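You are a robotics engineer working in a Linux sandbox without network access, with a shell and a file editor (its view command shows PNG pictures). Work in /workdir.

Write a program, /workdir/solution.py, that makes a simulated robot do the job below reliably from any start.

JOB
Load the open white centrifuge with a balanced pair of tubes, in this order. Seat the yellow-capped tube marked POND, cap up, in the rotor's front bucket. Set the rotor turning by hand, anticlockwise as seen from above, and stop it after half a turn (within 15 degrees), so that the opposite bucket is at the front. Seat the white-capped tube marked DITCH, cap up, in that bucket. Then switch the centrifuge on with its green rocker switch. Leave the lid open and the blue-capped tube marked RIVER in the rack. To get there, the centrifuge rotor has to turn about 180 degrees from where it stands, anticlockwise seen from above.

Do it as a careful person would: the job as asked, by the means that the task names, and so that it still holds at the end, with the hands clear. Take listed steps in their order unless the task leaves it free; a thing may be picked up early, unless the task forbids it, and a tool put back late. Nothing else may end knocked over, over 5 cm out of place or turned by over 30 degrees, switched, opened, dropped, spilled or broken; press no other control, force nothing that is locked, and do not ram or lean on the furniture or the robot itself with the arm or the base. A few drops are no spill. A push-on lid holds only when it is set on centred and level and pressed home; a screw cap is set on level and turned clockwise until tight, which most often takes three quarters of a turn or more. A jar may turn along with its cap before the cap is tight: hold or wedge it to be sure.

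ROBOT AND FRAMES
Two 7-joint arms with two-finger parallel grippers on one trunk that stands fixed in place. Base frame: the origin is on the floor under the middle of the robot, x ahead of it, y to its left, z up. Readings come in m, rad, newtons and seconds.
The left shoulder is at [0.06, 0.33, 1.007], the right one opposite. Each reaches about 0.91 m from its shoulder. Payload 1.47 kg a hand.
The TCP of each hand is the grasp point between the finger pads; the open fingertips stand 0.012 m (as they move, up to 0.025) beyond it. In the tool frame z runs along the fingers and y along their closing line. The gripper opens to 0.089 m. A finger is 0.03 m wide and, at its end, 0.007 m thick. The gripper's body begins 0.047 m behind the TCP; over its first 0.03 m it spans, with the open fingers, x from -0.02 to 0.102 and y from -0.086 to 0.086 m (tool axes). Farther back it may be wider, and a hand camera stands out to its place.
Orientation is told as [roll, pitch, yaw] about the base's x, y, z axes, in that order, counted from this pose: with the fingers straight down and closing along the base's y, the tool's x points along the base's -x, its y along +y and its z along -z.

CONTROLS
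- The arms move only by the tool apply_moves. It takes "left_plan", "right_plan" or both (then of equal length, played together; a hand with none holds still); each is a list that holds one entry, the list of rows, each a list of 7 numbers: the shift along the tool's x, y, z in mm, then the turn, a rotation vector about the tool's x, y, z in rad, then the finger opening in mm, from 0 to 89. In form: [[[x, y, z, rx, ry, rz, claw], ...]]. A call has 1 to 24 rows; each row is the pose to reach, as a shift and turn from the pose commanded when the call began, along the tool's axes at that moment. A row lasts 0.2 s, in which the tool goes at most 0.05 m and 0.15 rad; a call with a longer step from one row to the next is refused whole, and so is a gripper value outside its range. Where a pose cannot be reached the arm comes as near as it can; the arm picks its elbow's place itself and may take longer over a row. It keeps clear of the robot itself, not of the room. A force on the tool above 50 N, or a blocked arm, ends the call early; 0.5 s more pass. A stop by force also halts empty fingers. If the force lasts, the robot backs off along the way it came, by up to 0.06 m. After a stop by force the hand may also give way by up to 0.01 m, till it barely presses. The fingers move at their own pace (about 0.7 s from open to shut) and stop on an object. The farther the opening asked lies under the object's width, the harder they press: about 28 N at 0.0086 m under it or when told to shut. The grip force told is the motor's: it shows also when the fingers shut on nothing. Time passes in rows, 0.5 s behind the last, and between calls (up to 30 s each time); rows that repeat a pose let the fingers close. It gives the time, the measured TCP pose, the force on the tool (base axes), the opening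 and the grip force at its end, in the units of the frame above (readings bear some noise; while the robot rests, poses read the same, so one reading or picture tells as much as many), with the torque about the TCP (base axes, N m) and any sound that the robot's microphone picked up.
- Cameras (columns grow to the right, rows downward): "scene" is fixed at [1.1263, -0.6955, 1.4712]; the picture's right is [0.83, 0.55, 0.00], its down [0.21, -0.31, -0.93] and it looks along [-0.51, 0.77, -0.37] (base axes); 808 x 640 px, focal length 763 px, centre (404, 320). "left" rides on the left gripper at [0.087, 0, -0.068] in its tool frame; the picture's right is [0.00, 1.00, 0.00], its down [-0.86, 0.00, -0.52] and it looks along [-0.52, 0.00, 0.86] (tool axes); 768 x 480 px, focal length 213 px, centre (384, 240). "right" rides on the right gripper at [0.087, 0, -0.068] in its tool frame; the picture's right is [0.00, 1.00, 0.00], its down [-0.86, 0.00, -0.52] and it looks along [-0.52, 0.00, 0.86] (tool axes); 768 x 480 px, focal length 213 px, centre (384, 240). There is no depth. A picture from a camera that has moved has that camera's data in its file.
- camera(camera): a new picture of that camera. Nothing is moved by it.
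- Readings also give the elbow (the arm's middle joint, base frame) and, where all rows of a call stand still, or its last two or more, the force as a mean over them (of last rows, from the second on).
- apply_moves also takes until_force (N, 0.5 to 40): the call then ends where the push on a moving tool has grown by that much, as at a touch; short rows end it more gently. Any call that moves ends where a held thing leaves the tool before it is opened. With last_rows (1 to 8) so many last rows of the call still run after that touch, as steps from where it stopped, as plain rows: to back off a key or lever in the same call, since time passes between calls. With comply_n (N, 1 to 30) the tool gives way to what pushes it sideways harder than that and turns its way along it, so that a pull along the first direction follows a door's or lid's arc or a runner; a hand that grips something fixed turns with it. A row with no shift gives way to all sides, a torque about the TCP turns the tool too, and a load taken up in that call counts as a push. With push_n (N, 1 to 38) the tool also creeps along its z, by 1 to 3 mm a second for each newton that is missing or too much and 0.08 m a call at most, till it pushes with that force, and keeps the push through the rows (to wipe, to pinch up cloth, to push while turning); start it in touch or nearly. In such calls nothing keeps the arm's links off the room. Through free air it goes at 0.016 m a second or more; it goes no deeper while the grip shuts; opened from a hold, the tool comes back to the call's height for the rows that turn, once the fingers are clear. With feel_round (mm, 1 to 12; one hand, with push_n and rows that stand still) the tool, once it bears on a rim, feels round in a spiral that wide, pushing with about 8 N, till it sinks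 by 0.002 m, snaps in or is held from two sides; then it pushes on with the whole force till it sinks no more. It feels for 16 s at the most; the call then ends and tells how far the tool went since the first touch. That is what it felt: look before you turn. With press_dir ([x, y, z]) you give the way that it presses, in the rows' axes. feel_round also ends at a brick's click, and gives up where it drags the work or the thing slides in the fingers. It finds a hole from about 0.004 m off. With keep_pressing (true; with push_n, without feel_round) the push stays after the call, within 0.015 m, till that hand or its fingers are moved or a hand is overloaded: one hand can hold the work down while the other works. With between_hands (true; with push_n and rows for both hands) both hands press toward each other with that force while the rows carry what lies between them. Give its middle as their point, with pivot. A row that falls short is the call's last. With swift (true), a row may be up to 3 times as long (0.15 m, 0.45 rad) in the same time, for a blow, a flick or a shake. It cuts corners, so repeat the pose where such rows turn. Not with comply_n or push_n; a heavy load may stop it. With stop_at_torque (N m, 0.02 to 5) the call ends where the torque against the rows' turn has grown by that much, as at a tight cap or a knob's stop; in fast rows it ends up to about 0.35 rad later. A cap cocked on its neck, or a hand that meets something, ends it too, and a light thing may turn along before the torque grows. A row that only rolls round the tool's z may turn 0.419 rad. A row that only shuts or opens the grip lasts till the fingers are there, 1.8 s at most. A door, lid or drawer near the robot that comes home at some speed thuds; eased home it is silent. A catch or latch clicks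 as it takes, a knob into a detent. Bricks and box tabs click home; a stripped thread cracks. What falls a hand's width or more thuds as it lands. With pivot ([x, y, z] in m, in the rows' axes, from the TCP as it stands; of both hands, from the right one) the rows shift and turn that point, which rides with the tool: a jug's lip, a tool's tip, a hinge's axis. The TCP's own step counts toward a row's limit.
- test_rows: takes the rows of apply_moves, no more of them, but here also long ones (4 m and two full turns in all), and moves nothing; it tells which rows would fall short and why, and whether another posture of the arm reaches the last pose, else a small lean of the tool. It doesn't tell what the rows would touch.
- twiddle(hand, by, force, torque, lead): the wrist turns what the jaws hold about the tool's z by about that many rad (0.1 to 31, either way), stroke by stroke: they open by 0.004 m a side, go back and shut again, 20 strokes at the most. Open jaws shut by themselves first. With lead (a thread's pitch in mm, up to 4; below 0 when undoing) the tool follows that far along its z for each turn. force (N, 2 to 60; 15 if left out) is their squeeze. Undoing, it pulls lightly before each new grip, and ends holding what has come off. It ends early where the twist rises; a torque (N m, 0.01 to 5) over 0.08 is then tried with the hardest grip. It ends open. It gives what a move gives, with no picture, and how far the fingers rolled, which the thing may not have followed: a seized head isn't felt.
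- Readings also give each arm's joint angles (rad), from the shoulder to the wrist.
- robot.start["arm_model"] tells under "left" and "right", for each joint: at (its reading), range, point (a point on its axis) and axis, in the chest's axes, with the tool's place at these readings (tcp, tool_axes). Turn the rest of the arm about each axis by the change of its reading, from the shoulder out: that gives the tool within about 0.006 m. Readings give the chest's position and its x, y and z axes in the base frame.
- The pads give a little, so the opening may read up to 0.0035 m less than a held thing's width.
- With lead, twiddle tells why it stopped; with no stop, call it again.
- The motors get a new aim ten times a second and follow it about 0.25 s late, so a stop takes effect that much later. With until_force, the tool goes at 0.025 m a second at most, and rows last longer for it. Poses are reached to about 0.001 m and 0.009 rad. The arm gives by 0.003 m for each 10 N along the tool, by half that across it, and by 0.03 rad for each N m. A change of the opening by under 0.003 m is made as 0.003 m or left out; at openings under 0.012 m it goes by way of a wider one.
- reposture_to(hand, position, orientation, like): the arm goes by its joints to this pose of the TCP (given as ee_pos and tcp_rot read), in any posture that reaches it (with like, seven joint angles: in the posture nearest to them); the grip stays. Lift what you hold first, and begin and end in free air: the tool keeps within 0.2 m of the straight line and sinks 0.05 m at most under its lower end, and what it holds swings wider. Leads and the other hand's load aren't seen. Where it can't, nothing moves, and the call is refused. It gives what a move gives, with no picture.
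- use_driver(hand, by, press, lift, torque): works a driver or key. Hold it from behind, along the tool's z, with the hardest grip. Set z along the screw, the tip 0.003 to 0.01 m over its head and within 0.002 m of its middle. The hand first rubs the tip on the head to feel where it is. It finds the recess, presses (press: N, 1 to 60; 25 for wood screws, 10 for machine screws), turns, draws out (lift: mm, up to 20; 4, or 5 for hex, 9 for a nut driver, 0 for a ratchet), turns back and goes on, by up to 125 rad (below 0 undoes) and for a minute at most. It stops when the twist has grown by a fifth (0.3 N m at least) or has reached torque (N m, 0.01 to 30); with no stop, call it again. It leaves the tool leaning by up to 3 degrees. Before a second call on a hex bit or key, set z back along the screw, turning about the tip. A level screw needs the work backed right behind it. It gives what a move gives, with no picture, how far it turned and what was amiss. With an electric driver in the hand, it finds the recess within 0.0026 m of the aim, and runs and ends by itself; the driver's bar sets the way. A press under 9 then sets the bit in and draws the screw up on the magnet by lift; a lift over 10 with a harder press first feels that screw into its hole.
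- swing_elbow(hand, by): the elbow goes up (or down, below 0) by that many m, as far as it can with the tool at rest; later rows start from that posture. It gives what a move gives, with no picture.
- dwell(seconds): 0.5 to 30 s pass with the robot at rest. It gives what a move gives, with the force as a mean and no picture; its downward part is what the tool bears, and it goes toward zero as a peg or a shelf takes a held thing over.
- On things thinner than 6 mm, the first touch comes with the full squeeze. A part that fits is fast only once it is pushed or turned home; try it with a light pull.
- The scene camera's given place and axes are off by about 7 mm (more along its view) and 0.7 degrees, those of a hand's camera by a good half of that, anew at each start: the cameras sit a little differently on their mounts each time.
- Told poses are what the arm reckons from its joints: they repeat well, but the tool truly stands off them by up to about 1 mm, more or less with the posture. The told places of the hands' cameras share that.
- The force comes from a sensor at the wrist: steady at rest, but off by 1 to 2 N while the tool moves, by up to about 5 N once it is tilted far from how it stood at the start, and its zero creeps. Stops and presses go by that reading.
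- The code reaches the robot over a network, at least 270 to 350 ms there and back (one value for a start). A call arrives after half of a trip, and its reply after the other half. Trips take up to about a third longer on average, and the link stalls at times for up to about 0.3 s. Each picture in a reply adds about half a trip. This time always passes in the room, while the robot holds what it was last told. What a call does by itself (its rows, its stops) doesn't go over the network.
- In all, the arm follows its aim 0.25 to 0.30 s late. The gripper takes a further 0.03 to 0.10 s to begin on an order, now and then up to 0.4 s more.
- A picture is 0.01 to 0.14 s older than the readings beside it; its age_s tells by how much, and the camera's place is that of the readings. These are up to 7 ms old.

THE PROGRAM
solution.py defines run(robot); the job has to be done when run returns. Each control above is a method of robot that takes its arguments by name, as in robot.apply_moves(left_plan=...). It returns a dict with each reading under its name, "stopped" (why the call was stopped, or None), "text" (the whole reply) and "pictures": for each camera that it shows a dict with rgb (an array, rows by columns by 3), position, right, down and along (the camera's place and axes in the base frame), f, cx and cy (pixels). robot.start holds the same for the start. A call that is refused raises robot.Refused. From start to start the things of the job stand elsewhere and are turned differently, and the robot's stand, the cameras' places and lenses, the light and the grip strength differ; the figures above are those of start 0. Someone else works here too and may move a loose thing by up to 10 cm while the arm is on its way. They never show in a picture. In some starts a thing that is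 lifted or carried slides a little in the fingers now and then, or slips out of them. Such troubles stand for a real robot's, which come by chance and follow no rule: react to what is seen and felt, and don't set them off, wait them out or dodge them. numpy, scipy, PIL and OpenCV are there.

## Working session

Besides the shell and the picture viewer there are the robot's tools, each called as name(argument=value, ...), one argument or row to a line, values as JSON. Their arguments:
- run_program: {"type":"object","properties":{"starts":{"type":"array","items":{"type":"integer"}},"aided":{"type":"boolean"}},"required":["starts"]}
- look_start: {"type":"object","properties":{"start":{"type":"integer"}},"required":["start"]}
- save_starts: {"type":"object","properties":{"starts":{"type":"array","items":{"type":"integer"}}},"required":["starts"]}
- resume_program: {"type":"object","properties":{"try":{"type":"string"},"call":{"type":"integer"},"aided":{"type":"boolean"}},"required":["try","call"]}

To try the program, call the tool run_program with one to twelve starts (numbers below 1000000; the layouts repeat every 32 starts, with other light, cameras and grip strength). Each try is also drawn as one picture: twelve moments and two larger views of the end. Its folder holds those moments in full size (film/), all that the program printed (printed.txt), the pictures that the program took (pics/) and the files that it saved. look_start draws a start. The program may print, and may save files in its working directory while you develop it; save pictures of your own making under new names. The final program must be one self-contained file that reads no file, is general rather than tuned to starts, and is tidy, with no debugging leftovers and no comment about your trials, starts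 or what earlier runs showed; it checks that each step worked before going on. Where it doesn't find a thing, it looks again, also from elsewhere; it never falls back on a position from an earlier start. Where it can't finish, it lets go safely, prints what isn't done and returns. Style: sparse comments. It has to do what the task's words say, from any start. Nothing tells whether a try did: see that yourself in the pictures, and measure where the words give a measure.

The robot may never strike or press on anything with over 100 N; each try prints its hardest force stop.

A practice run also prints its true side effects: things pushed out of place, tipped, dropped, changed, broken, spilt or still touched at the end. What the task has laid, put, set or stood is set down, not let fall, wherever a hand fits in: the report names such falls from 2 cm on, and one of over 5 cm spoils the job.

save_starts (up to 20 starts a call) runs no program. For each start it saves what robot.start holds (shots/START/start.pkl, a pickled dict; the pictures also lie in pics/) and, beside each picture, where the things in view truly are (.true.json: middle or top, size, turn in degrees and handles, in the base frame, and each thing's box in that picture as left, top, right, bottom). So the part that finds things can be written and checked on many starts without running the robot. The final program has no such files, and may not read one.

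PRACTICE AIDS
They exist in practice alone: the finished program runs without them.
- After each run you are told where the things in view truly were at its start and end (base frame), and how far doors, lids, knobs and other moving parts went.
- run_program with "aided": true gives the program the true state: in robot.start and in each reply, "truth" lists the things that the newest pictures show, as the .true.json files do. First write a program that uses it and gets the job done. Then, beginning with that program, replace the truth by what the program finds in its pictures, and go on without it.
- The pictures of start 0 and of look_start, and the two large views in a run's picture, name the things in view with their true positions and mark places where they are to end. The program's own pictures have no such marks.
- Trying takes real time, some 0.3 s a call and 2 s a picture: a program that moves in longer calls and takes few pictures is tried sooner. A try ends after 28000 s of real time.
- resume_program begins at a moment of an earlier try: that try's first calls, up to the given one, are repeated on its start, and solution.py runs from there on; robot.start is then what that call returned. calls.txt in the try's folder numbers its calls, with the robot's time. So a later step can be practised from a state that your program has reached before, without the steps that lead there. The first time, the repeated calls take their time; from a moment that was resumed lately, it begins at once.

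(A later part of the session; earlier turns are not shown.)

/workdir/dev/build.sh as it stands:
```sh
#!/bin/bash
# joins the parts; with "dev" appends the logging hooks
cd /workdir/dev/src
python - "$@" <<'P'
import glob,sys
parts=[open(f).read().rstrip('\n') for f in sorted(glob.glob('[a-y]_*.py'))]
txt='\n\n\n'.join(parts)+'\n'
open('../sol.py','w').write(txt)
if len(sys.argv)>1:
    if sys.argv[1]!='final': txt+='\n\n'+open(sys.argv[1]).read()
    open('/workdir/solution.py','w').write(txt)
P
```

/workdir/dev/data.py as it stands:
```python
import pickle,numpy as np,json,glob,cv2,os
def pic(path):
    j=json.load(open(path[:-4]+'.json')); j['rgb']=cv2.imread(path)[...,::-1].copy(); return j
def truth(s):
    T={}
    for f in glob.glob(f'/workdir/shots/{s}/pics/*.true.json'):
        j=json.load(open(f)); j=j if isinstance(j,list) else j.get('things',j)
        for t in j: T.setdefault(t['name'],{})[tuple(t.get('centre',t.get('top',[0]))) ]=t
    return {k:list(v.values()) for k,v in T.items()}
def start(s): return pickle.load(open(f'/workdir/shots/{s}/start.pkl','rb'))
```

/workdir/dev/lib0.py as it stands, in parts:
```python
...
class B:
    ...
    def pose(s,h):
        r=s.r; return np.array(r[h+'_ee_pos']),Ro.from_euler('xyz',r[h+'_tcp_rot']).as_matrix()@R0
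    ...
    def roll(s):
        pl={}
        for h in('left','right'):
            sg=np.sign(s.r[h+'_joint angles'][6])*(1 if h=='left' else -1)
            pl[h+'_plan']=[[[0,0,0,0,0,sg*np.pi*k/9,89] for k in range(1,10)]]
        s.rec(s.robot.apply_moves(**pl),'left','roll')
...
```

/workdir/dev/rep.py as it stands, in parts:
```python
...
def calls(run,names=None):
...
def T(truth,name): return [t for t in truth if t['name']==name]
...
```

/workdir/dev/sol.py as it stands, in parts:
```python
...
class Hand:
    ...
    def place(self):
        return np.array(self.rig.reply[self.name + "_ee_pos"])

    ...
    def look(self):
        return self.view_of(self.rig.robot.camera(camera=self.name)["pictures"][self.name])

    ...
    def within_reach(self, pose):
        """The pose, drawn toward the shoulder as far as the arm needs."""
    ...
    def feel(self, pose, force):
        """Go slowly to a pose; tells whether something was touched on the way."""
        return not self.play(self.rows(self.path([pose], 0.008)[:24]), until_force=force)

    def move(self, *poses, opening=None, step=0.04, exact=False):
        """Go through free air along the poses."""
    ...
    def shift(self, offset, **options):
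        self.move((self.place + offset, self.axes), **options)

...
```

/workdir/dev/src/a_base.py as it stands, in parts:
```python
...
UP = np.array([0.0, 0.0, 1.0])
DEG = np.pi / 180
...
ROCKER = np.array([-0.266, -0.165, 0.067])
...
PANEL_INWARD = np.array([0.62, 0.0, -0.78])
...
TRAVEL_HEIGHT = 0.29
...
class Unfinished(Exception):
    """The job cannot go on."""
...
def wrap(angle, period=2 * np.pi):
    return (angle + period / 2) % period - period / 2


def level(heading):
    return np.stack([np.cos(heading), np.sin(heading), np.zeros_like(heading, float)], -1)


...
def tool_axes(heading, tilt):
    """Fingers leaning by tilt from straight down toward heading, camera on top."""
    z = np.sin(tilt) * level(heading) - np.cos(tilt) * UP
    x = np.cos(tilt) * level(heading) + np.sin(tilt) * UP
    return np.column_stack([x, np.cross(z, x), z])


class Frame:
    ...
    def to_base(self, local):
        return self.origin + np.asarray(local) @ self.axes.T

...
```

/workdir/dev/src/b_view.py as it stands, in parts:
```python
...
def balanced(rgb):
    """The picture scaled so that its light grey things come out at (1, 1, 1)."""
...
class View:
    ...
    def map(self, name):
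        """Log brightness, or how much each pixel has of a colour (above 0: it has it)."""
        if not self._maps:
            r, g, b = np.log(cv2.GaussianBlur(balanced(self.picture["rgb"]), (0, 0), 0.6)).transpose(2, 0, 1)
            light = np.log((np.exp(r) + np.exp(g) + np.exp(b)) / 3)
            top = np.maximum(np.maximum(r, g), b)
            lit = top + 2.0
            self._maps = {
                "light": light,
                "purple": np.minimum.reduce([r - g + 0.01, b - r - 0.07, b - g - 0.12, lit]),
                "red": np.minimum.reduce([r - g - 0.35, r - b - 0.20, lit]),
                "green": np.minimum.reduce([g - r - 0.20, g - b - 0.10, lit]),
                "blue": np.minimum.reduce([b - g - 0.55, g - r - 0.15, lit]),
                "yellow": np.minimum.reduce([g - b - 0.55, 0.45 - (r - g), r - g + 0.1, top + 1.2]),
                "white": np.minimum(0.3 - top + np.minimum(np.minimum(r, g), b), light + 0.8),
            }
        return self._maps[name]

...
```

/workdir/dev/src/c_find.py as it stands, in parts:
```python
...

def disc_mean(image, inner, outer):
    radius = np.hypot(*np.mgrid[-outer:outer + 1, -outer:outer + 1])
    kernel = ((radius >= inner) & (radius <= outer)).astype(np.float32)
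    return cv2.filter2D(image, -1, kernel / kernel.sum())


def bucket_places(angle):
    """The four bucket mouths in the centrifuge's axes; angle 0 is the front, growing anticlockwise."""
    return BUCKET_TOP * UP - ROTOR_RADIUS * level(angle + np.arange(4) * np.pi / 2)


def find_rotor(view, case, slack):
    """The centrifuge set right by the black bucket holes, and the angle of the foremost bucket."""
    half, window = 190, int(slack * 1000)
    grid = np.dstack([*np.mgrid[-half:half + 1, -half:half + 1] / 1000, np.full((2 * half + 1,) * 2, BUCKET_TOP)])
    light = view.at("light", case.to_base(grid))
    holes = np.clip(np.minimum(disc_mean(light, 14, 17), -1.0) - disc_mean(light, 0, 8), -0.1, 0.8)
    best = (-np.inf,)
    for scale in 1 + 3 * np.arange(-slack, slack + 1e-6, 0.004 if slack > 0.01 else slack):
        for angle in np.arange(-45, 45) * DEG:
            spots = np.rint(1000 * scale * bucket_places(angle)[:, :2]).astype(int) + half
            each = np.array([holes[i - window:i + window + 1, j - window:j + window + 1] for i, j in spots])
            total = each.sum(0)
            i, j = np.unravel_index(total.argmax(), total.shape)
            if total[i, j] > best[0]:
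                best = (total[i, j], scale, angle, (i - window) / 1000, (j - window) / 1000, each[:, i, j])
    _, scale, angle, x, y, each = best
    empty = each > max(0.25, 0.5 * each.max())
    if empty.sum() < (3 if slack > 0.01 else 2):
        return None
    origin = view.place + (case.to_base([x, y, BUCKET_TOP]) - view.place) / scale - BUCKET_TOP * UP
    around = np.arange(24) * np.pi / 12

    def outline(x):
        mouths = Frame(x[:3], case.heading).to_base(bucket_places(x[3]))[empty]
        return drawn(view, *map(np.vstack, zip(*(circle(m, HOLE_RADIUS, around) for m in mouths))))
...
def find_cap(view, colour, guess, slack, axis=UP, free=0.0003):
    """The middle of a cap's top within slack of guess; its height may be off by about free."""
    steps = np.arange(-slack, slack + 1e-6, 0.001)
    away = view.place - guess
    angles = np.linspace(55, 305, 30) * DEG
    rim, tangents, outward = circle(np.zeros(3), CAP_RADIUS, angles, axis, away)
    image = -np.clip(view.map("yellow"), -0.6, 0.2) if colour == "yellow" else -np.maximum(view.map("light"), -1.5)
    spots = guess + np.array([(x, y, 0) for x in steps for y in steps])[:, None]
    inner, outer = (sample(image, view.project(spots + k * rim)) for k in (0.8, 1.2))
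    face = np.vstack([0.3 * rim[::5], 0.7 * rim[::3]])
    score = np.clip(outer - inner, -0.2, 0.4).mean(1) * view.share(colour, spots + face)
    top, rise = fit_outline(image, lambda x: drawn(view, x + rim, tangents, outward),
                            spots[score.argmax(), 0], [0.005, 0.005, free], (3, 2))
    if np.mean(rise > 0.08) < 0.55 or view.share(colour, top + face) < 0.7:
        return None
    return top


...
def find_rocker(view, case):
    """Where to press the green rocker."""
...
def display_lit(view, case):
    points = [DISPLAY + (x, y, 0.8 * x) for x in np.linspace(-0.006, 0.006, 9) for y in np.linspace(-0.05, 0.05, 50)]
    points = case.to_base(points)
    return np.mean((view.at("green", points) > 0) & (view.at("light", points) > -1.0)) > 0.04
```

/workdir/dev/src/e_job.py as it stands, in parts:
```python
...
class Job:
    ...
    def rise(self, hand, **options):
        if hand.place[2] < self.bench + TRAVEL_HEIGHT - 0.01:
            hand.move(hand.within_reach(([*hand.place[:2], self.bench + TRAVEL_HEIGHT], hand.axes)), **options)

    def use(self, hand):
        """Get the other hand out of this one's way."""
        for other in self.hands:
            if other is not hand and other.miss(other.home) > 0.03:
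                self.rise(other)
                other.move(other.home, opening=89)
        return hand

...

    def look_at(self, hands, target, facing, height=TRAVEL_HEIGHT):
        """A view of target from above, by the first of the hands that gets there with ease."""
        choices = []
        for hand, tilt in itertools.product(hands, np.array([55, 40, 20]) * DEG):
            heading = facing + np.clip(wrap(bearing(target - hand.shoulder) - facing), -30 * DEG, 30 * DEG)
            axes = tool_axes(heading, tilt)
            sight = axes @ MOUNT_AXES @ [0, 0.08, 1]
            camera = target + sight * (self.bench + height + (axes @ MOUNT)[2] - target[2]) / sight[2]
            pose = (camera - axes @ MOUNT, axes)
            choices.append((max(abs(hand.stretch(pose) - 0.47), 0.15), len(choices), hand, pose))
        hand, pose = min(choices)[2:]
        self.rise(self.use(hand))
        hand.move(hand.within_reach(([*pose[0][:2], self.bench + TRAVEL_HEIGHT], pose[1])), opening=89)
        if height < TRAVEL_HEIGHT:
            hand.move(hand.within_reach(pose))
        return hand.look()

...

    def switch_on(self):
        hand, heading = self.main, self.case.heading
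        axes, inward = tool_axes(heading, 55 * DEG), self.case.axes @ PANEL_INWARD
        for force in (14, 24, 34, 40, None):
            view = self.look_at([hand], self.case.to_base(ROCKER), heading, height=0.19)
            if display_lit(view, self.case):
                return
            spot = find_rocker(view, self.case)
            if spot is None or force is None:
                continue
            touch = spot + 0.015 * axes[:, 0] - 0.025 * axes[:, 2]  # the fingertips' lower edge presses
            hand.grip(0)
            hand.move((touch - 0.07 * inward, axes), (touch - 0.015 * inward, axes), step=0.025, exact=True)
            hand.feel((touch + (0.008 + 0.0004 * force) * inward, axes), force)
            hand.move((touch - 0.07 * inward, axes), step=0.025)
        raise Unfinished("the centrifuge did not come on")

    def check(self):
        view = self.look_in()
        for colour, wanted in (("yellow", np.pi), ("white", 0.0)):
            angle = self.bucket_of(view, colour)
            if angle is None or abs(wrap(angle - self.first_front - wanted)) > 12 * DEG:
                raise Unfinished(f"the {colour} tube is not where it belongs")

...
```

View /tmp/m1.png

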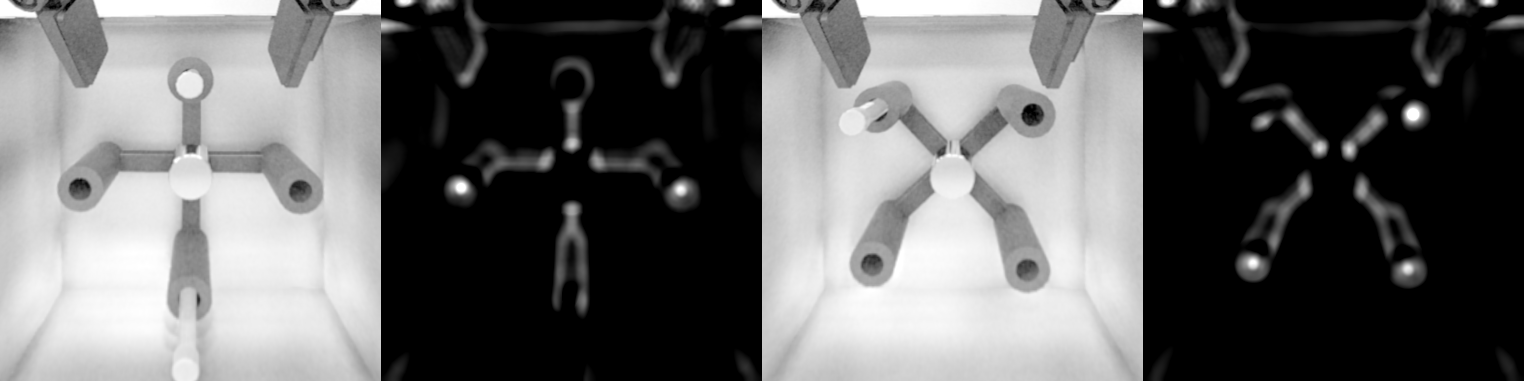

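```bash
cd /workdir/dev/src; python - <<'E'
s=open('c_find.py').read()
a=s.index('def disc_mean'); b=s.index('def bucket_places')
s=s[:a]+s[b:]
s=s.replace('''    holes = np.clip(np.minimum(disc_mean(light, 14, 17), -1.0) - disc_mean(light, 0, 8), -0.1, 0.8)
''','''    ring = np.rint(16 * level(np.arange(8) * np.pi / 4)[:, :2]).astype(int)
    smooth = cv2.blur(light, (5, 5))
    holes = np.maximum(np.min([np.roll(smooth, r, (0, 1)) for r in ring], axis=0) - cv2.blur(light, (13, 13)), 0)
''')
s=s.replace("each > max(0.25, 0.5 * each.max())","each > max(0.2, 0.45 * each.max())")
s=s.replace('''    image = -np.clip(view.map("yellow"), -0.6, 0.2) if colour == "yellow" else -np.maximum(view.map("light"), -1.5)
''','''    image = -view.map("plain " + colour)
''')
s=s.replace("np.clip(outer - inner, -0.2, 0.4)","np.clip(outer - inner, -0.1, 0.3)").replace("np.mean(rise > 0.08) < 0.55","np.mean(rise > 0.05) < 0.55")
open('c_find.py','w').write(s)
s=open('b_view.py').read()
s=s.replace('''            r, g, b = np.log(cv2.GaussianBlur(balanced(self.picture["rgb"]), (0, 0), 0.6)).transpose(2, 0, 1)
            light = np.log((np.exp(r) + np.exp(g) + np.exp(b)) / 3)
''','''            plain = cv2.GaussianBlur(balanced(self.picture["rgb"]), (0, 0), 0.6).transpose(2, 0, 1)
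            r, g, b = np.log(plain)
            light = np.log(plain.mean(0))
''').replace('''                "light": light,
''','''                "light": light,
                "plain white": plain.min(0),
                "plain yellow": plain[:2].mean(0) - plain[2],
''')
open('b_view.py','w').write(s)
s=open('e_job.py').read()
a=s.index('    def switch_on'); b=s.index('    def check')
s=s[:a]+'''    def switch_on(self):
        hand = self.use(self.main)
        axes, inward = tool_axes(self.case.heading, 55 * DEG), self.case.axes @ PANEL_INWARD
        lookout = self.case.to_base(ROCKER + [-0.07, 0, 0.11])
        self.rise(hand)
        hand.move(([*lookout[:2], hand.place[2]], axes), (lookout, axes), opening=0)
        for force in (14, 24, 34, 40, None):
            view = hand.look()
            if display_lit(view, self.case):
                return
            spot = find_rocker(view, self.case)
            if spot is None:
                lookout = lookout + self.case.axes @ [-0.015, 0.01, 0.01]
            elif force is not None:
                touch = spot + 0.015 * axes[:, 0] - 0.025 * axes[:, 2]  # the fingertips' lower edge presses
                hand.move((touch - 0.05 * inward, axes), (touch - 0.015 * inward, axes), step=0.025, exact=True)
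                hand.feel((touch + (0.008 + 0.0004 * force) * inward, axes), force)
                hand.shift(-0.04 * inward, step=0.02)
            hand.move((lookout, axes))
        raise Unfinished("the centrifuge did not come on")

'''+s[b:]
s=s.replace("facing, height=TRAVEL_HEIGHT):","facing):").replace("self.bench + height + (axes","self.bench + TRAVEL_HEIGHT + (axes").replace('''        if height < TRAVEL_HEIGHT:
            hand.move(hand.within_reach(pose))
''','').replace("hand.within_reach(([*pose[0][:2], self.bench + TRAVEL_HEIGHT], pose[1]))","hand.within_reach(pose)")
open('e_job.py','w').write(s)
E
../build.sh ../hook.py; cd ..; cat > t_acc.py <<'E'
from rep import *
import sys
np.set_printoptions(precision=1,suppress=True,linewidth=170)
for run in sorted(glob.glob('../runs/'+sys.argv[1])):
    o=[]
    for name,v,a,k,t in calls(run,sys.argv[2].split(',')):
        r=getattr(sol,name)(v,*a,**k)
        if name=='find_rotor' and T(t,'centrifuge rotor'):
            R=T(t,'centrifuge rotor')[0]
            o.append('%d:'%v.n+('None' if r is None else '%s %.1f'%(1000*(r[0].origin-[*R['centre'][:2],.91]),wrap(r[1]+r[0].heading-R['now']*DEG,np.pi/4)/DEG)))
        if name in('find_cap','find_foot') and r is not None and T(t,'centrifuge tube'):
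            d=min((r-x['centre']-(.059 if name=='find_cap' else -.059)*UP for x in T(t,'centrifuge tube')),key=np.linalg.norm)
            o.append('%d%s:%s'%(v.n,a[0][0] if name=='find_cap' else 'F',1000*d))
        if name=='find_foot' and r is None: o.append('%dF:None'%v.n)
    print(run[8:],*o)
E
python t_acc.py 011* find_rotor; python t_acc.py 011* find_cap,find_foot
```

```text
011_start0 6:[-0.7  1.6 -2.9] 0.1 20:[-0.4  1.8 -2.6] 0.0 27:[-0.6  1.7 -2.6] 0.0 29:[-0.7  1.8 -2.7] 0.0 38:[-0.8  1.7 -3.3] -0.1 47:[-0.8  1.5 -2.1] 0.2 56:[-0.8  1.3 -2.2] 0.1 69:[-0.2  1.3 -2.1] 0.0 75:[-0.5  1.5 -2.4] -0.0 77:[-0.7  1.4 -2.4] -0.0 79:[-0.8  1.8 -3.1] -0.0
011_start0 8y:[-1.1  1.6 -2.9] 8w:[-0.9  1.2 -2.9] 11y:[-0.1  0.5 -2.8] 15y:[ 0.6  0.2 -2.9] 20y:[-0.3 -0.1 -3. ] 20F:[-0.1  0.7 -2.6] 27y:[-1.3  0.5 -0.9] 29y:[-1.3  0.5 -1.6] 38y:[-1.3  0.8 -3. ] 47y:[-1.8  2.3 -3.1] 56y:[-2.1  1.6 -2.6] 58w:[-0.8  1.7 -2.9] 61w:[ 0.1 -0.  -2.7] 64w:[ 0.3 -0.7 -2.7] 69w:[ 1.5  0.  -5.5] 69F:[-0.7  0.7 -5.1] 75w:[-1.  -0.2 -0.7] 79y:[-3.6  1.9 -2.6] 79w:[-1.5  0.2 -1.7]
```

run_program(
  starts=[5,7,15,8],
  aided=true,
)

```text
start 5: the program ran to its end; ended at 52 s after 35 calls; force stops 0; side effects: none; picture: runs/012_start5/film.png
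truly, at the start (base frame, m): centrifuge tube middle [0.323, -0.406, 0.973], turned -135.0 degrees; centrifuge front bucket top [0.707, -0.325, 1.02], turned -135.0 degrees; centrifuge rotor middle [0.785, -0.403, 1.041], turned to 0.0 degrees (shut 0.0, open 180.0); centrifuge tube middle [0.264, -0.466, 0.973], turned -135.0 degrees; centrifuge back bucket top [0.863, -0.48, 1.02], turned -135.0 degrees; centrifuge power switch middle [0.482, -0.333, 0.975], turned to -7.0 degrees (shut -7.0, open 7.0); centrifuge stop button middle [0.529, -0.274, 0.968], slid to -0.0 (shut 0.0, open 0.004); centrifuge start button middle [0.572, -0.232, 0.968], slid to -0.0 (shut 0.0, open 0.004); centrifuge tube middle [0.353, -0.377, 0.973], turned -135.0 degrees; centrifuge time dial middle [0.638, -0.157, 0.972], turned to 0.0 degrees (shut 0.0, open 180.0); tube rack middle [0.308, -0.421, 0.935], turned -135.0 degrees
truly, at the end (base frame, m): centrifuge tube middle [0.794, -0.323, 1.028], turned 145.0 degrees; centrifuge front bucket top [0.707, -0.325, 1.02], turned -135.0 degrees; centrifuge rotor middle [0.785, -0.403, 1.041], turned to 0.0 degrees (shut 0.0, open 180.0); centrifuge tube middle [0.264, -0.466, 0.973], turned -135.0 degrees; centrifuge back bucket top [0.863, -0.48, 1.02], turned -135.0 degrees; centrifuge power switch middle [0.482, -0.333, 0.975], turned to -7.0 degrees (shut -7.0, open 7.0); centrifuge tube middle [0.353, -0.377, 0.973], turned -135.0 degrees; centrifuge stop button middle [0.529, -0.274, 0.968], slid to -0.0 (shut 0.0, open 0.004); tube rack middle [0.308, -0.421, 0.935], turned -135.0 degrees; centrifuge start button middle [0.572, -0.232, 0.968], slid to -0.0 (shut 0.0, open 0.004)
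truly, parts that move: centrifuge rotor turns from 0 (shut) to 180 (open) degrees: 0 at the start, 0 to 0 on the way, 0 at the end; centrifuge power switch turns from -7 (shut) to 7 (open) degrees: -7 at the start, -7 to -7 on the way, -7 at the end; centrifuge stop button slides from 0 (shut) to 4 (open) mm: -0 at the start, -0 to -0 on the way, -0 at the end; centrifuge start button slides from 0 (shut) to 4 (open) mm: -0 at the start, -0 to -0 on the way, -0 at the end; centrifuge time dial turns from 0 (shut) to 180 (open) degrees: 0 at the start, 0 to 0 on the way, 0 at the end; centrifuge speed dial turns from 0 (shut) to 180 (open) degrees: 0 at the start, 0 to 0 on the way, 0 at the end; centrifuge lid turns from 0 (shut) to 85 (open) degrees: 85 at the start, 85 to 85 on the way, 85 at the end; photometer wavelength dial turns from 0 (shut) to 240 (open) degrees: 0 at the start, 0 to 0 on the way, 0 at the end
Stopped: the yellow tube did not go into the bucket. Not done: seat the yellow tube; turn the rotor by half a turn; seat the white tube; check the load; switch the centrifuge on.

start 7: the program ran to its end; ended at 49 s after 34 calls; force stops 0; side effects: tube pond is still touched; picture: runs/012_start7/film.png
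truly, at the start (base frame, m): centrifuge tube middle [0.484, 0.259, 0.973], turned -45.0 degrees; centrifuge rotor middle [0.474, 0.714, 1.041], turned to 0.0 degrees (shut 0.0, open 180.0); centrifuge tube middle [0.543, 0.199, 0.973], turned -45.0 degrees; centrifuge back bucket top [0.552, 0.792, 1.02], turned -45.0 degrees; centrifuge power switch middle [0.404, 0.411, 0.975], turned to -7.0 degrees (shut -7.0, open 7.0); centrifuge tube middle [0.454, 0.288, 0.973], turned -45.0 degrees; centrifuge stop button middle [0.345, 0.458, 0.968], slid to -0.0 (shut 0.0, open 0.004); centrifuge start button middle [0.303, 0.501, 0.968], slid to -0.0 (shut 0.0, open 0.004); tube rack middle [0.499, 0.244, 0.935], turned -45.0 degrees; centrifuge time dial middle [0.228, 0.567, 0.972], turned to 0.0 degrees (shut 0.0, open 180.0)
truly, at the end (base frame, m): centrifuge tube middle [0.105, -0.23, 0.749], turned -58.0 degrees; centrifuge front bucket top [0.396, 0.636, 1.02], turned -45.0 degrees; centrifuge rotor middle [0.474, 0.714, 1.041], turned to 0.0 degrees (shut 0.0, open 180.0); centrifuge tube middle [0.543, 0.199, 0.973], turned -45.0 degrees; centrifuge back bucket top [0.552, 0.792, 1.02], turned -45.0 degrees; centrifuge power switch middle [0.404, 0.411, 0.975], turned to -7.0 degrees (shut -7.0, open 7.0); centrifuge tube middle [0.454, 0.288, 0.973], turned -45.0 degrees; centrifuge stop button middle [0.345, 0.458, 0.968], slid to -0.0 (shut 0.0, open 0.004); centrifuge start button middle [0.303, 0.501, 0.968], slid to -0.0 (shut 0.0, open 0.004); tube rack middle [0.499, 0.244, 0.935], turned -45.0 degrees; centrifuge time dial middle [0.228, 0.567, 0.972], turned to 0.0 degrees (shut 0.0, open 180.0)
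truly, parts that move: centrifuge rotor turns from 0 (shut) to 180 (open) degrees: 0 at the start, 0 to 0 on the way, 0 at the end; centrifuge power switch turns from -7 (shut) to 7 (open) degrees: -7 at the start, -7 to -7 on the way, -7 at the end; centrifuge stop button slides from 0 (shut) to 4 (open) mm: -0 at the start, -0 to -0 on the way, -0 at the end; centrifuge start button slides from 0 (shut) to 4 (open) mm: -0 at the start, -0 to -0 on the way, -0 at the end; centrifuge time dial turns from 0 (shut) to 180 (open) degrees: 0 at the start, 0 to 0 on the way, 0 at the end; centrifuge speed dial turns from 0 (shut) to 180 (open) degrees: 0 at the start, 0 to 0 on the way, 0 at the end; centrifuge lid turns from 0 (shut) to 85 (open) degrees: 85 at the start, 85 to 85 on the way, 85 at the end; photometer wavelength dial turns from 0 (shut) to 240 (open) degrees: 0 at the start, 0 to 0 on the way, 0 at the end
Stopped: the yellow tube did not go into the bucket. Not done: seat the yellow tube; turn the rotor by half a turn; seat the white tube; check the load; switch the centrifuge on.

start 15: the program ran to its end; ended at 220 s after 118 calls; force stops 0; side effects: none; picture: runs/012_start15/film.png
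truly, at the start (base frame, m): centrifuge tube middle [0.775, -0.159, 0.973], turned -90.0 degrees; centrifuge rotor middle [0.89, 0.17, 1.041], turned to 0.0 degrees (shut 0.0, open 180.0); centrifuge tube middle [0.775, -0.243, 0.973], turned -90.0 degrees; centrifuge back bucket top [1.0, 0.17, 1.02], turned -90.0 degrees; centrifuge power switch middle [0.626, 0.005, 0.975], turned to -7.0 degrees (shut -7.0, open 7.0); centrifuge time dial middle [0.612, 0.24, 0.972], turned to 0.0 degrees (shut 0.0, open 180.0); centrifuge start button middle [0.618, 0.14, 0.968], slid to -0.0 (shut 0.0, open 0.004); centrifuge stop button middle [0.618, 0.08, 0.968], slid to -0.0 (shut 0.0, open 0.004); centrifuge speed dial middle [0.62, 0.33, 0.978], turned to 0.0 degrees (shut 0.0, open 180.0)
truly, at the end (base frame, m): centrifuge tube middle [1.001, 0.17, 1.079], turned -138.0 degrees; centrifuge front bucket top [1.0, 0.17, 1.02], turned 90.0 degrees; centrifuge rotor middle [0.89, 0.17, 1.041], turned to 179.8 degrees (shut 0.0, open 180.0); centrifuge tube middle [0.779, 0.171, 1.079], turned 42.0 degrees; centrifuge power switch middle [0.626, 0.005, 0.975], turned to 7.0 degrees (shut -7.0, open 7.0); centrifuge speed dial middle [0.62, 0.33, 0.978], turned to 0.0 degrees (shut 0.0, open 180.0); centrifuge time dial middle [0.612, 0.24, 0.972], turned to 0.0 degrees (shut 0.0, open 180.0)
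truly, parts that move: centrifuge rotor turns from 0 (shut) to 180 (open) degrees: 0 at the start, 0 to 179.8 on the way, 179.8 at the end; centrifuge power switch turns from -7 (shut) to 7 (open) degrees: -7 at the start, -7 to 7 on the way, 7 at the end; centrifuge time dial turns from 0 (shut) to 180 (open) degrees: 0 at the start, 0 to 0 on the way, 0 at the end; centrifuge start button slides from 0 (shut) to 4 (open) mm: -0 at the start, -0 to -0 on the way, -0 at the end; centrifuge stop button slides from 0 (shut) to 4 (open) mm: -0 at the start, -0 to -0 on the way, -0 at the end; centrifuge speed dial turns from 0 (shut) to 180 (open) degrees: 0 at the start, 0 to 0 on the way, 0 at the end; centrifuge lid turns from 0 (shut) to 85 (open) degrees: 85 at the start, 85 to 85 on the way, 85 at the end; photometer wavelength dial turns from 0 (shut) to 240 (open) degrees: 0 at the start, 0 to 0 on the way, 0 at the end
Done.

start 8: the program ran to its end; ended at 182 s after 98 calls; force stops 1, the hardest at 50 N; side effects: none; picture: runs/012_start8/film.png
truly, at the start (base frame, m): centrifuge tube middle [0.777, -0.109, 0.973], turned -90.0 degrees; centrifuge rotor middle [0.84, 0.22, 1.041], turned to 0.0 degrees (shut 0.0, open 180.0); centrifuge tube middle [0.777, -0.193, 0.973], turned -90.0 degrees; centrifuge power switch middle [0.576, 0.055, 0.975], turned to -7.0 degrees (shut -7.0, open 7.0); centrifuge stop button middle [0.568, 0.13, 0.968], slid to -0.0 (shut 0.0, open 0.004); centrifuge start button middle [0.568, 0.19, 0.968], slid to -0.0 (shut 0.0, open 0.004); centrifuge time dial middle [0.562, 0.29, 0.972], turned to 0.0 degrees (shut 0.0, open 180.0); centrifuge speed dial middle [0.57, 0.38, 0.978], turned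 to 0.0 degrees (shut 0.0, open 180.0)
truly, at the end (base frame, m): centrifuge tube middle [0.95, 0.219, 1.079], turned 86.0 degrees; centrifuge front bucket top [0.95, 0.218, 1.02], turned 89.0 degrees; centrifuge rotor middle [0.84, 0.22, 1.041], turned to 179.0 degrees (shut 0.0, open 180.0); centrifuge tube middle [0.731, 0.222, 1.079], turned 46.0 degrees; centrifuge power switch middle [0.576, 0.055, 0.975], turned to 7.0 degrees (shut -7.0, open 7.0); centrifuge time dial middle [0.562, 0.29, 0.972], turned to 0.0 degrees (shut 0.0, open 180.0); centrifuge speed dial middle [0.57, 0.38, 0.978], turned to 0.0 degrees (shut 0.0, open 180.0); centrifuge start button middle [0.568, 0.19, 0.968], slid to -0.0 (shut 0.0, open 0.004); centrifuge stop button middle [0.568, 0.13, 0.968], slid to -0.0 (shut 0.0, open 0.004)
truly, parts that move: centrifuge rotor turns from 0 (shut) to 180 (open) degrees: 0 at the start, 0 to 179 on the way, 179 at the end; centrifuge power switch turns from -7 (shut) to 7 (open) degrees: -7 at the start, -7 to 7 on the way, 7 at the end; centrifuge stop button slides from 0 (shut) to 4 (open) mm: -0 at the start, -0 to -0 on the way, -0 at the end; centrifuge start button slides from 0 (shut) to 4 (open) mm: -0 at the start, -0 to -0 on the way, -0 at the end; centrifuge time dial turns from 0 (shut) to 180 (open) degrees: 0 at the start, 0 to 0 on the way, 0 at the end; centrifuge speed dial turns from 0 (shut) to 180 (open) degrees: 0 at the start, 0 to 0 on the way, 0 at the end; centrifuge lid turns from 0 (shut) to 85 (open) degrees: 85 at the start, 85 to 85 on the way, 85 at the end; photometer wavelength dial turns from 0 (shut) to 240 (open) degrees: 0 at the start, 0 to 0 on the way, 0 at the end
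Done.
```

```bash
cd /workdir; cat > dev/lg.sh <<'E'
#!/bin/bash
# lg.sh run from to : compact log between call numbers
awk -v a=$2 -v b=$3 '{ if ($1 ~ /^[0-9]+$/) n=$1; if (n>=a && n<=b) print }' /workdir/runs/$1/log.txt | sed -e "s/('rotor'[^)]*), *//; s/' tube', //g; s/, /,/g; s/ app / /; s/stopped in row/row/; s/the force on the tool changed by.*/until/; s/  */ /g; s/ 0\.[0-9]*s$//" | cut -c1-${4:-170}
E
chmod +x dev/lg.sh; dev/lg.sh 012_start5 5 22; dev/lg.sh 012_start7 5 22 | grep -v "^ find"; grep -n "STOP" runs/012_start8/log.txt | cut -c1-260; cd dev; python rep.py 012_start5 19 21; cp /tmp/m1.png /tmp/m2.png
```

```text
 5 t10.8 r [0.6957,-0.3084,1.2161] R(h-45 t50) F [0.2,0.7,0.2] w 0.0888 q [-1.9,-0.7,1.6,1.4,0.1,1.0,0.7] 
 6 pic right [([0.323,-0.406,0.973],0),([0.264,-0.466,0.973],0),([0.353,-0.377,0.973],0)]
 mount_error () -> [-0.0012,0.0024,0.0078,0.0001,0.0004,0.0044]
 find_rotor () -> (Frame([ 0.785 -0.4036 0.9111] -44.7),-0.0024)
 find_rack () -> (0.4036,Frame([ 0.3114 -0.4094 0.9111] 46.2))
 find_rack () -> (0.6373,Frame([ 0.3094 -0.4198 0.9111] 45.1))
 find_rack () -> (0.7625,Frame([ 0.3055 -0.4213 0.9111] 45.4))
 find_rack () -> (0.7778,Frame([ 0.3026 -0.4199 0.9111] 45.8))
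> seat (yellow)
 7 t14.9 r [0.2563,-0.4023,1.2001] R(h-20 t40) F [0.3,0.3,0.0] w 0.0888 q [-0.5,-1.4,0.0,2.5,0.1,1.3,-0.1] 
 8 pic right [([0.323,-0.406,0.973],0),([0.264,-0.466,0.973],0),([0.353,-0.377,0.973],0)]
 mount_error () -> [-0.0012,0.0024,0.0078,0.0001,0.0004,0.0046]
 find_rack () -> (0.9444,Frame([ 0.3088 -0.4218 0.9111] 45.0))
 find_cap (yellow) -> [0.3225,-0.4069,1.033]
 find_cap (white) -> [0.2637,-0.4659,1.0331]
 find_tubes () -> {yellow: [0.3225,-0.4069,1.033],white: [0.2637,-0.4659,1.0331],blue: [0.3534,-0.3773,1.0331]}
> plan_grasp ([0.3225,-0.4069,1.033],([0.2637,-0.4659,1.0331],[0.3534,-0.3773,1.0331]))
< plan_grasp (right,R(h-80 t30),False)
 9 t18.3 r [0.3217,-0.4028,1.2015] R(h-80 t30) F [0.2,0.4,0.1] w 0.034 q [-1.1,-1.0,0.6,2.1,0.1,1.6,0.7] 
> take (right,yellow,[0.3225,-0.4069,1.033],R(h-80 t30),0.0100,[0.0,0.0,0.045])
 10 t20.0 r [0.3217,-0.4013,1.0762] R(h-80 t30) F [0.2,0.1,-0.1] w 0.034 q [-1.0,-1.2,0.7,2.5,0.3,1.4,0.8] 
 11 pic right [([0.323,-0.406,0.973],0),([0.264,-0.466,0.973],0),([0.353,-0.377,0.973],0)]
 find_cap (yellow) -> [0.3227,-0.4075,1.0329]
 12 t21.6 r [0.322,-0.4021,1.0766] R(h-81 t30) F [0.1,0.0,0.0] w 0.034 q [-1.0,-1.2,0.7,2.5,0.3,1.4,0.8] 
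 13 t24.3 r [0.322,-0.4026,1.032] R(h-80 t30) F [0.5,0.0,0.2] w 0.034 q [-1.0,-1.3,0.7,2.6,0.3,1.3,0.8] 
 14 pic right [([0.323,-0.406,0.973],0),([0.264,-0.466,0.973],0),([0.353,-0.377,0.973],0)]
 find_cap (yellow) -> [0.3224,-0.4071,1.0316]
 15 t26.0 r [0.3213,-0.4024,1.0307] R(h-80 t30) F [0.1,0.1,-0.2] w 0.034 q [-1.0,-1.3,0.7,2.6,0.3,1.3,0.8] 
 16 t27.7 r [0.3212,-0.4024,1.0307] R(h-80 t30) F [0.2,0.3,0.1] w 0.0199 q [-1.0,-1.3,0.7,2.6,0.3,1.3,0.8] 
< take True
 17 t29.6 r [0.3213,-0.4025,1.1006] R(h-80 t30) F [0.1,0.3,-0.5] w 0.0199 q [-1.0,-1.2,0.6,2.4,0.2,1.4,0.8] 
> lower_in (right,yellow)
 18 t34.7 r [0.7024,-0.3239,1.2175] R(h-20 t30) F [0.2,0.3,-0.2] w 0.0199 q [-2.3,-0.5,2.0,1.1,0.4,1.3,0.2] 
 19 pic right [([0.707,-0.325,1.16],1),([0.264,-0.466,0.973],0),([0.353,-0.377,0.973],0)]
 find_cap (yellow) -> None
 find_rotor () -> (Frame([ 0.7852 -0.4031 0.9104] -44.7),-0.0039)
 20 t36.4 r [0.7097,-0.3238,1.2155] R(h-20 t30) F [-0.1,-0.2,-0.3] w 0.0199 q [-2.4,-0.5,2.0,1.1,0.4,1.3,0.2] 
 21 pic right [([0.714,-0.325,1.159],1),([0.264,-0.466,0.973],0),([0.353,-0.377,0.973],0)]
 find_cap (yellow) -> None
 find_rotor () -> (Frame([ 0.7853 -0.4031 0.9104] -44.7),-0.0033)
 22 t38.1 r [0.6976,-0.321,1.2174] R(h-20 t30) F [0.2,0.1,-0.6] w 0.0199 q [-2.3,-0.5,2.0,1.2,0.4,1.3,0.2] 
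 5 t10.8 l [0.3819,0.6234,1.2184] R(h45 t50) F [-0.3,-0.3,0.2] w 0.0888 q [-0.4,-0.7,-0.2,2.3,-0.4,0.7,0.3] 
 6 pic left [([0.484,0.259,0.973],0),([0.543,0.199,0.973],0),([0.454,0.288,0.973],0)]
 mount_error () -> [0.0047,-0.0066,-0.0085,0.0006,-0.0003,-0.0]
> seat (yellow)
 7 t15.3 l [0.3861,0.2143,1.2008] R(h14 t55) F [-0.3,-0.2,0.5] w 0.0888 q [-0.0,-1.1,0.4,2.5,-0.1,0.8,0.6] 
 8 pic left [([0.484,0.259,0.973],0),([0.543,0.199,0.973],0),([0.454,0.288,0.973],0)]
 mount_error () -> [0.0047,-0.0065,-0.0085,0.0007,-0.0002,0.0001]
> plan_grasp ([0.484,0.2584,1.0314],([0.5444,0.1987,1.0314],[0.4528,0.2878,1.0314]))
< plan_grasp (left,R(h45 t30),False)
 9 t18.1 l [0.4808,0.254,1.2003] R(h44 t30) F [-0.2,-0.3,0.4] w 0.034 q [-0.5,-0.5,0.7,1.8,-0.2,1.3,1.0] 
> take (left,yellow,[0.484,0.2584,1.0314],R(h45 t30),0.0100,[0.0,0.0,0.045])
 10 t19.7 l [0.4793,0.2554,1.0741] R(h45 t30) F [-0.6,0.2,0.1] w 0.034 q [-0.4,-0.5,0.7,2.2,-0.1,1.0,1.1] 
 11 pic left [([0.484,0.259,0.973],0),([0.543,0.199,0.973],0),([0.454,0.288,0.973],0)]
 12 t21.9 l [0.4812,0.2562,1.0752] R(h45 t30) F [-0.3,0.0,0.2] w 0.034 q [-0.4,-0.5,0.7,2.2,-0.1,1.0,1.1] 
 13 t24.6 l [0.4811,0.256,1.0292] R(h45 t30) F [-0.4,-0.1,0.4] w 0.034 q [-0.4,-0.5,0.7,2.3,-0.2,0.9,1.1] 
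 14 pic left [([0.484,0.259,0.973],0),([0.543,0.199,0.973],0),([0.454,0.288,0.973],0)]
 15 t26.5 l [0.481,0.2555,1.0297] R(h45 t30) F [-0.2,-0.2,0.4] w 0.0201 q [-0.4,-0.5,0.7,2.3,-0.2,0.9,1.1] 
< take True
 16 t28.3 l [0.4805,0.2563,1.0998] R(h45 t30) F [-0.2,0.1,0.1] w 0.0201 q [-0.4,-0.5,0.7,2.2,-0.2,1.1,1.1] 
> lower_in (left,yellow)
 17 t33.4 l [0.393,0.634,1.2148] R(h42 t31) F [-0.4,-0.1,0.3] w 0.0201 q [-0.5,-0.4,-0.2,2.0,-0.1,1.1,0.1] 
 18 pic left [([0.398,0.636,1.159],1),([0.543,0.199,0.973],0),([0.454,0.288,0.973],0)]
 19 t34.9 l [0.401,0.6339,1.2158] R(h42 t30) F [-0.3,-0.2,0.1] w 0.0201 q [-0.5,-0.4,-0.2,1.9,-0.1,1.1,0.1] 
 20 pic left [([0.404,0.636,1.159],0),([0.543,0.199,0.973],0),([0.454,0.288,0.973],0)]
 21 t36.5 l [0.3881,0.6394,1.2148] R(h42 t30) F [-0.2,0.0,-0.1] w 0.0201 q [-0.5,-0.4,-0.2,1.9,-0.1,1.1,0.1] 
 22 pic left [([0.392,0.641,1.159],0),([0.543,0.199,0.973],0),([0.454,0.288,0.973],0)]
53:  20 t37.5 app l [0.7219, 0.2201, 1.1299] R(h-9 t68) F [0.7, 0.9, 2.1] w 0.0201 q [0.1, 0.1, 0.2, 2.0, 0.4, -0.2, -0.4] STOP stopped in row 11 (left hand): the force on the tool changed by as much as was asked; the   
162:  81 t156.0 app l [0.7219, 0.2232, 1.138] R(h-9 t68) F [-0.1, 1.0, 1.7] w 0.0201 q [2.3, -0.3, -2.2, 1.8, -1.7, 0.0, 1.5] STOP stopped in row 11 (left hand): the force on the tool changed by as much as was asked; the   
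190:  93 t174.4 app l [0.5574, 0.0544, 0.9975] R(h0 t55) F [0.0, 0.5, 1.6] w 0.0 q [1.3, -0.0, -0.7, 2.2, -1.5, 0.5, 1.8] STOP stopped in row 4 (left hand): the force on the tool passed its limit at 50 N (the readings  click
```

```bash
cd /workdir; dev/lg.sh 012_start8 68 95 230 | grep -v "find_"; cd dev; python rep.py 012_start5 19 14
```

```text
 68 t133.0 l [0.596,-0.035,1.216] R(h-87 t67) F [0.2,0.8,1.6] w 0.034 q [2.5,-1.2,-1.2,1.5,-0.6,0.9,-0.6] 
> take (left,white,[0.6,-0.1465,1.2169],R(h-87 t67),0.0040,[-0.0017,0.035,-0.0])
 69 t135.0 l [0.5976,-0.1036,1.2161] R(h-87 t67) F [0.0,0.9,1.6] w 0.034 q [2.7,-1.2,-1.3,1.4,-0.6,0.8,-0.6] 
 70 pic left [([0.95,0.219,1.079],0),([0.6,-0.146,1.158],0),([0.777,-0.067,0.973],0)]
 71 t136.6 l [0.5994,-0.1012,1.2168] R(h-87 t67) F [0.1,0.8,1.6] w 0.034 q [2.7,-1.2,-1.3,1.4,-0.6,0.8,-0.6] 
 72 t138.8 l [0.6001,-0.1364,1.2167] R(h-87 t67) F [0.0,0.9,1.5] w 0.034 q [2.8,-1.2,-1.4,1.3,-0.7,0.8,-0.6] 
 73 pic left [([0.95,0.219,1.079],0),([0.6,-0.146,1.158],0),([0.777,-0.067,0.973],0)]
 74 t140.4 l [0.6,-0.138,1.2157] R(h-87 t67) F [0.6,1.3,1.9] w 0.034 q [2.8,-1.2,-1.4,1.3,-0.7,0.8,-0.6] 
 75 t142.0 l [0.5999,-0.138,1.216] R(h-87 t67) F [-0.3,0.7,2.4] w 0.0201 q [2.8,-1.2,-1.4,1.3,-0.7,0.8,-0.6] 
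< take True
 76 t143.6 r [0.5954,-0.154,1.1735] R(h57 t67) F [-0.2,0.1,0.1] w 0.0405 q [-1.4,1.0,1.9,2.1,-0.6,0.4,-0.4] 
 77 t145.4 r [0.5456,-0.2291,1.1743] R(h57 t67) F [0.0,0.3,-0.2] w 0.0405 q [-1.7,1.2,2.0,2.3,-0.6,0.6,-0.5] 
> lower_in (left,white)
 78 t149.8 l [0.7246,0.2236,1.2162] R(h-9 t67) F [0.4,1.1,1.7] w 0.0201 q [2.0,-0.3,-1.8,1.8,-1.0,0.2,0.8] 
 79 pic left [([0.95,0.219,1.079],0),([0.733,0.222,1.157],0),([0.777,-0.067,0.973],0)]
 80 t151.6 l [0.7216,0.2242,1.2154] R(h-9 t67) F [0.8,1.3,1.8] w 0.0201 q [2.0,-0.3,-1.8,1.8,-1.0,0.2,0.8] 
 81 t156.0 l [0.7219,0.2232,1.138] R(h-9 t68) F [-0.1,1.0,1.7] w 0.0201 q [2.3,-0.3,-2.2,1.8,-1.7,0.0,1.5] STOP row 11 (left hand): until
 82 t157.8 l [0.7221,0.2234,1.138] R(h-9 t68) F [0.2,1.0,1.7] w 0.0444 q [2.3,-0.3,-2.2,1.8,-1.7,0.0,1.5] 
 83 t159.4 l [0.7217,0.224,1.1975] R(h-9 t68) F [0.5,1.4,1.3] w 0.0444 q [2.1,-0.2,-1.9,1.8,-1.1,0.1,0.9] 
 84 t160.5 r [0.5452,-0.2288,1.1983] R(h57 t67) F [-0.1,0.2,0.2] w 0.0405 q [-1.6,1.2,2.1,2.2,-0.5,0.6,-0.5] 
 85 t163.3 r [0.3299,-0.2908,1.2966] R(h-0 t50) F [-0.3,-0.4,0.0] w 0.0887 q [-2.4,1.1,3.1,2.2,-0.6,1.3,0.6] 
 86 t164.8 l [0.7076,0.2192,1.2016] R(h0 t50) F [0.3,0.7,1.0] w 0.0887 q [2.1,-0.3,-1.8,1.7,-0.8,0.7,0.7] 
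 87 pic left [([0.95,0.219,1.079],0),([0.731,0.222,1.079],0),([0.777,-0.067,0.973],0)]
> bucket_of (view,white)
< bucket_of -0.0213
> check ()
 88 t166.3 l [0.7069,0.2201,1.2025] R(h-0 t50) F [0.3,0.6,1.1] w 0.0887 q [2.1,-0.3,-1.7,1.7,-0.8,0.7,0.6] 
 89 pic left [([0.95,0.219,1.079],0),([0.731,0.222,1.079],0),([0.777,-0.067,0.973],0)]
> bucket_of (view,yellow)
< bucket_of 3.1211
> bucket_of (view,white)
< bucket_of -0.0205
> switch_on ()
 90 t170.4 l [0.5082,0.0529,1.0849] R(h1 t55) F [0.3,1.1,1.2] w 0.0 q [1.4,-0.3,-0.6,2.3,-1.3,0.8,1.6] 
 91 pic left [([0.95,0.219,1.079],0),([0.731,0.222,1.079],0),([0.777,-0.067,0.973],0)]
 display_lit () -> False
 92 t172.7 l [0.5497,0.0552,1.0093] R(h0 t55) F [0.6,0.7,1.3] w 0.0 q [1.3,-0.1,-0.7,2.3,-1.5,0.5,1.8] 
 93 t174.4 l [0.5574,0.0544,0.9975] R(h0 t55) F [0.0,0.5,1.6] w 0.0 q [1.3,-0.0,-0.7,2.2,-1.5,0.5,1.8] STOP row 4 (left hand): the force on the tool passed its limit at 50 N (the readings click
 94 t175.7 l [0.5324,0.0549,1.0276] R(h-0 t55) F [0.4,0.9,1.1] w 0.0 q [1.3,-0.2,-0.7,2.3,-1.4,0.6,1.7] 
 95 t176.8 l [0.5079,0.0539,1.0854] R(h0 t55) F [0.3,1.0,0.9] w 0.0 q [1.3,-0.3,-0.6,2.3,-1.3,0.8,1.6] 
```

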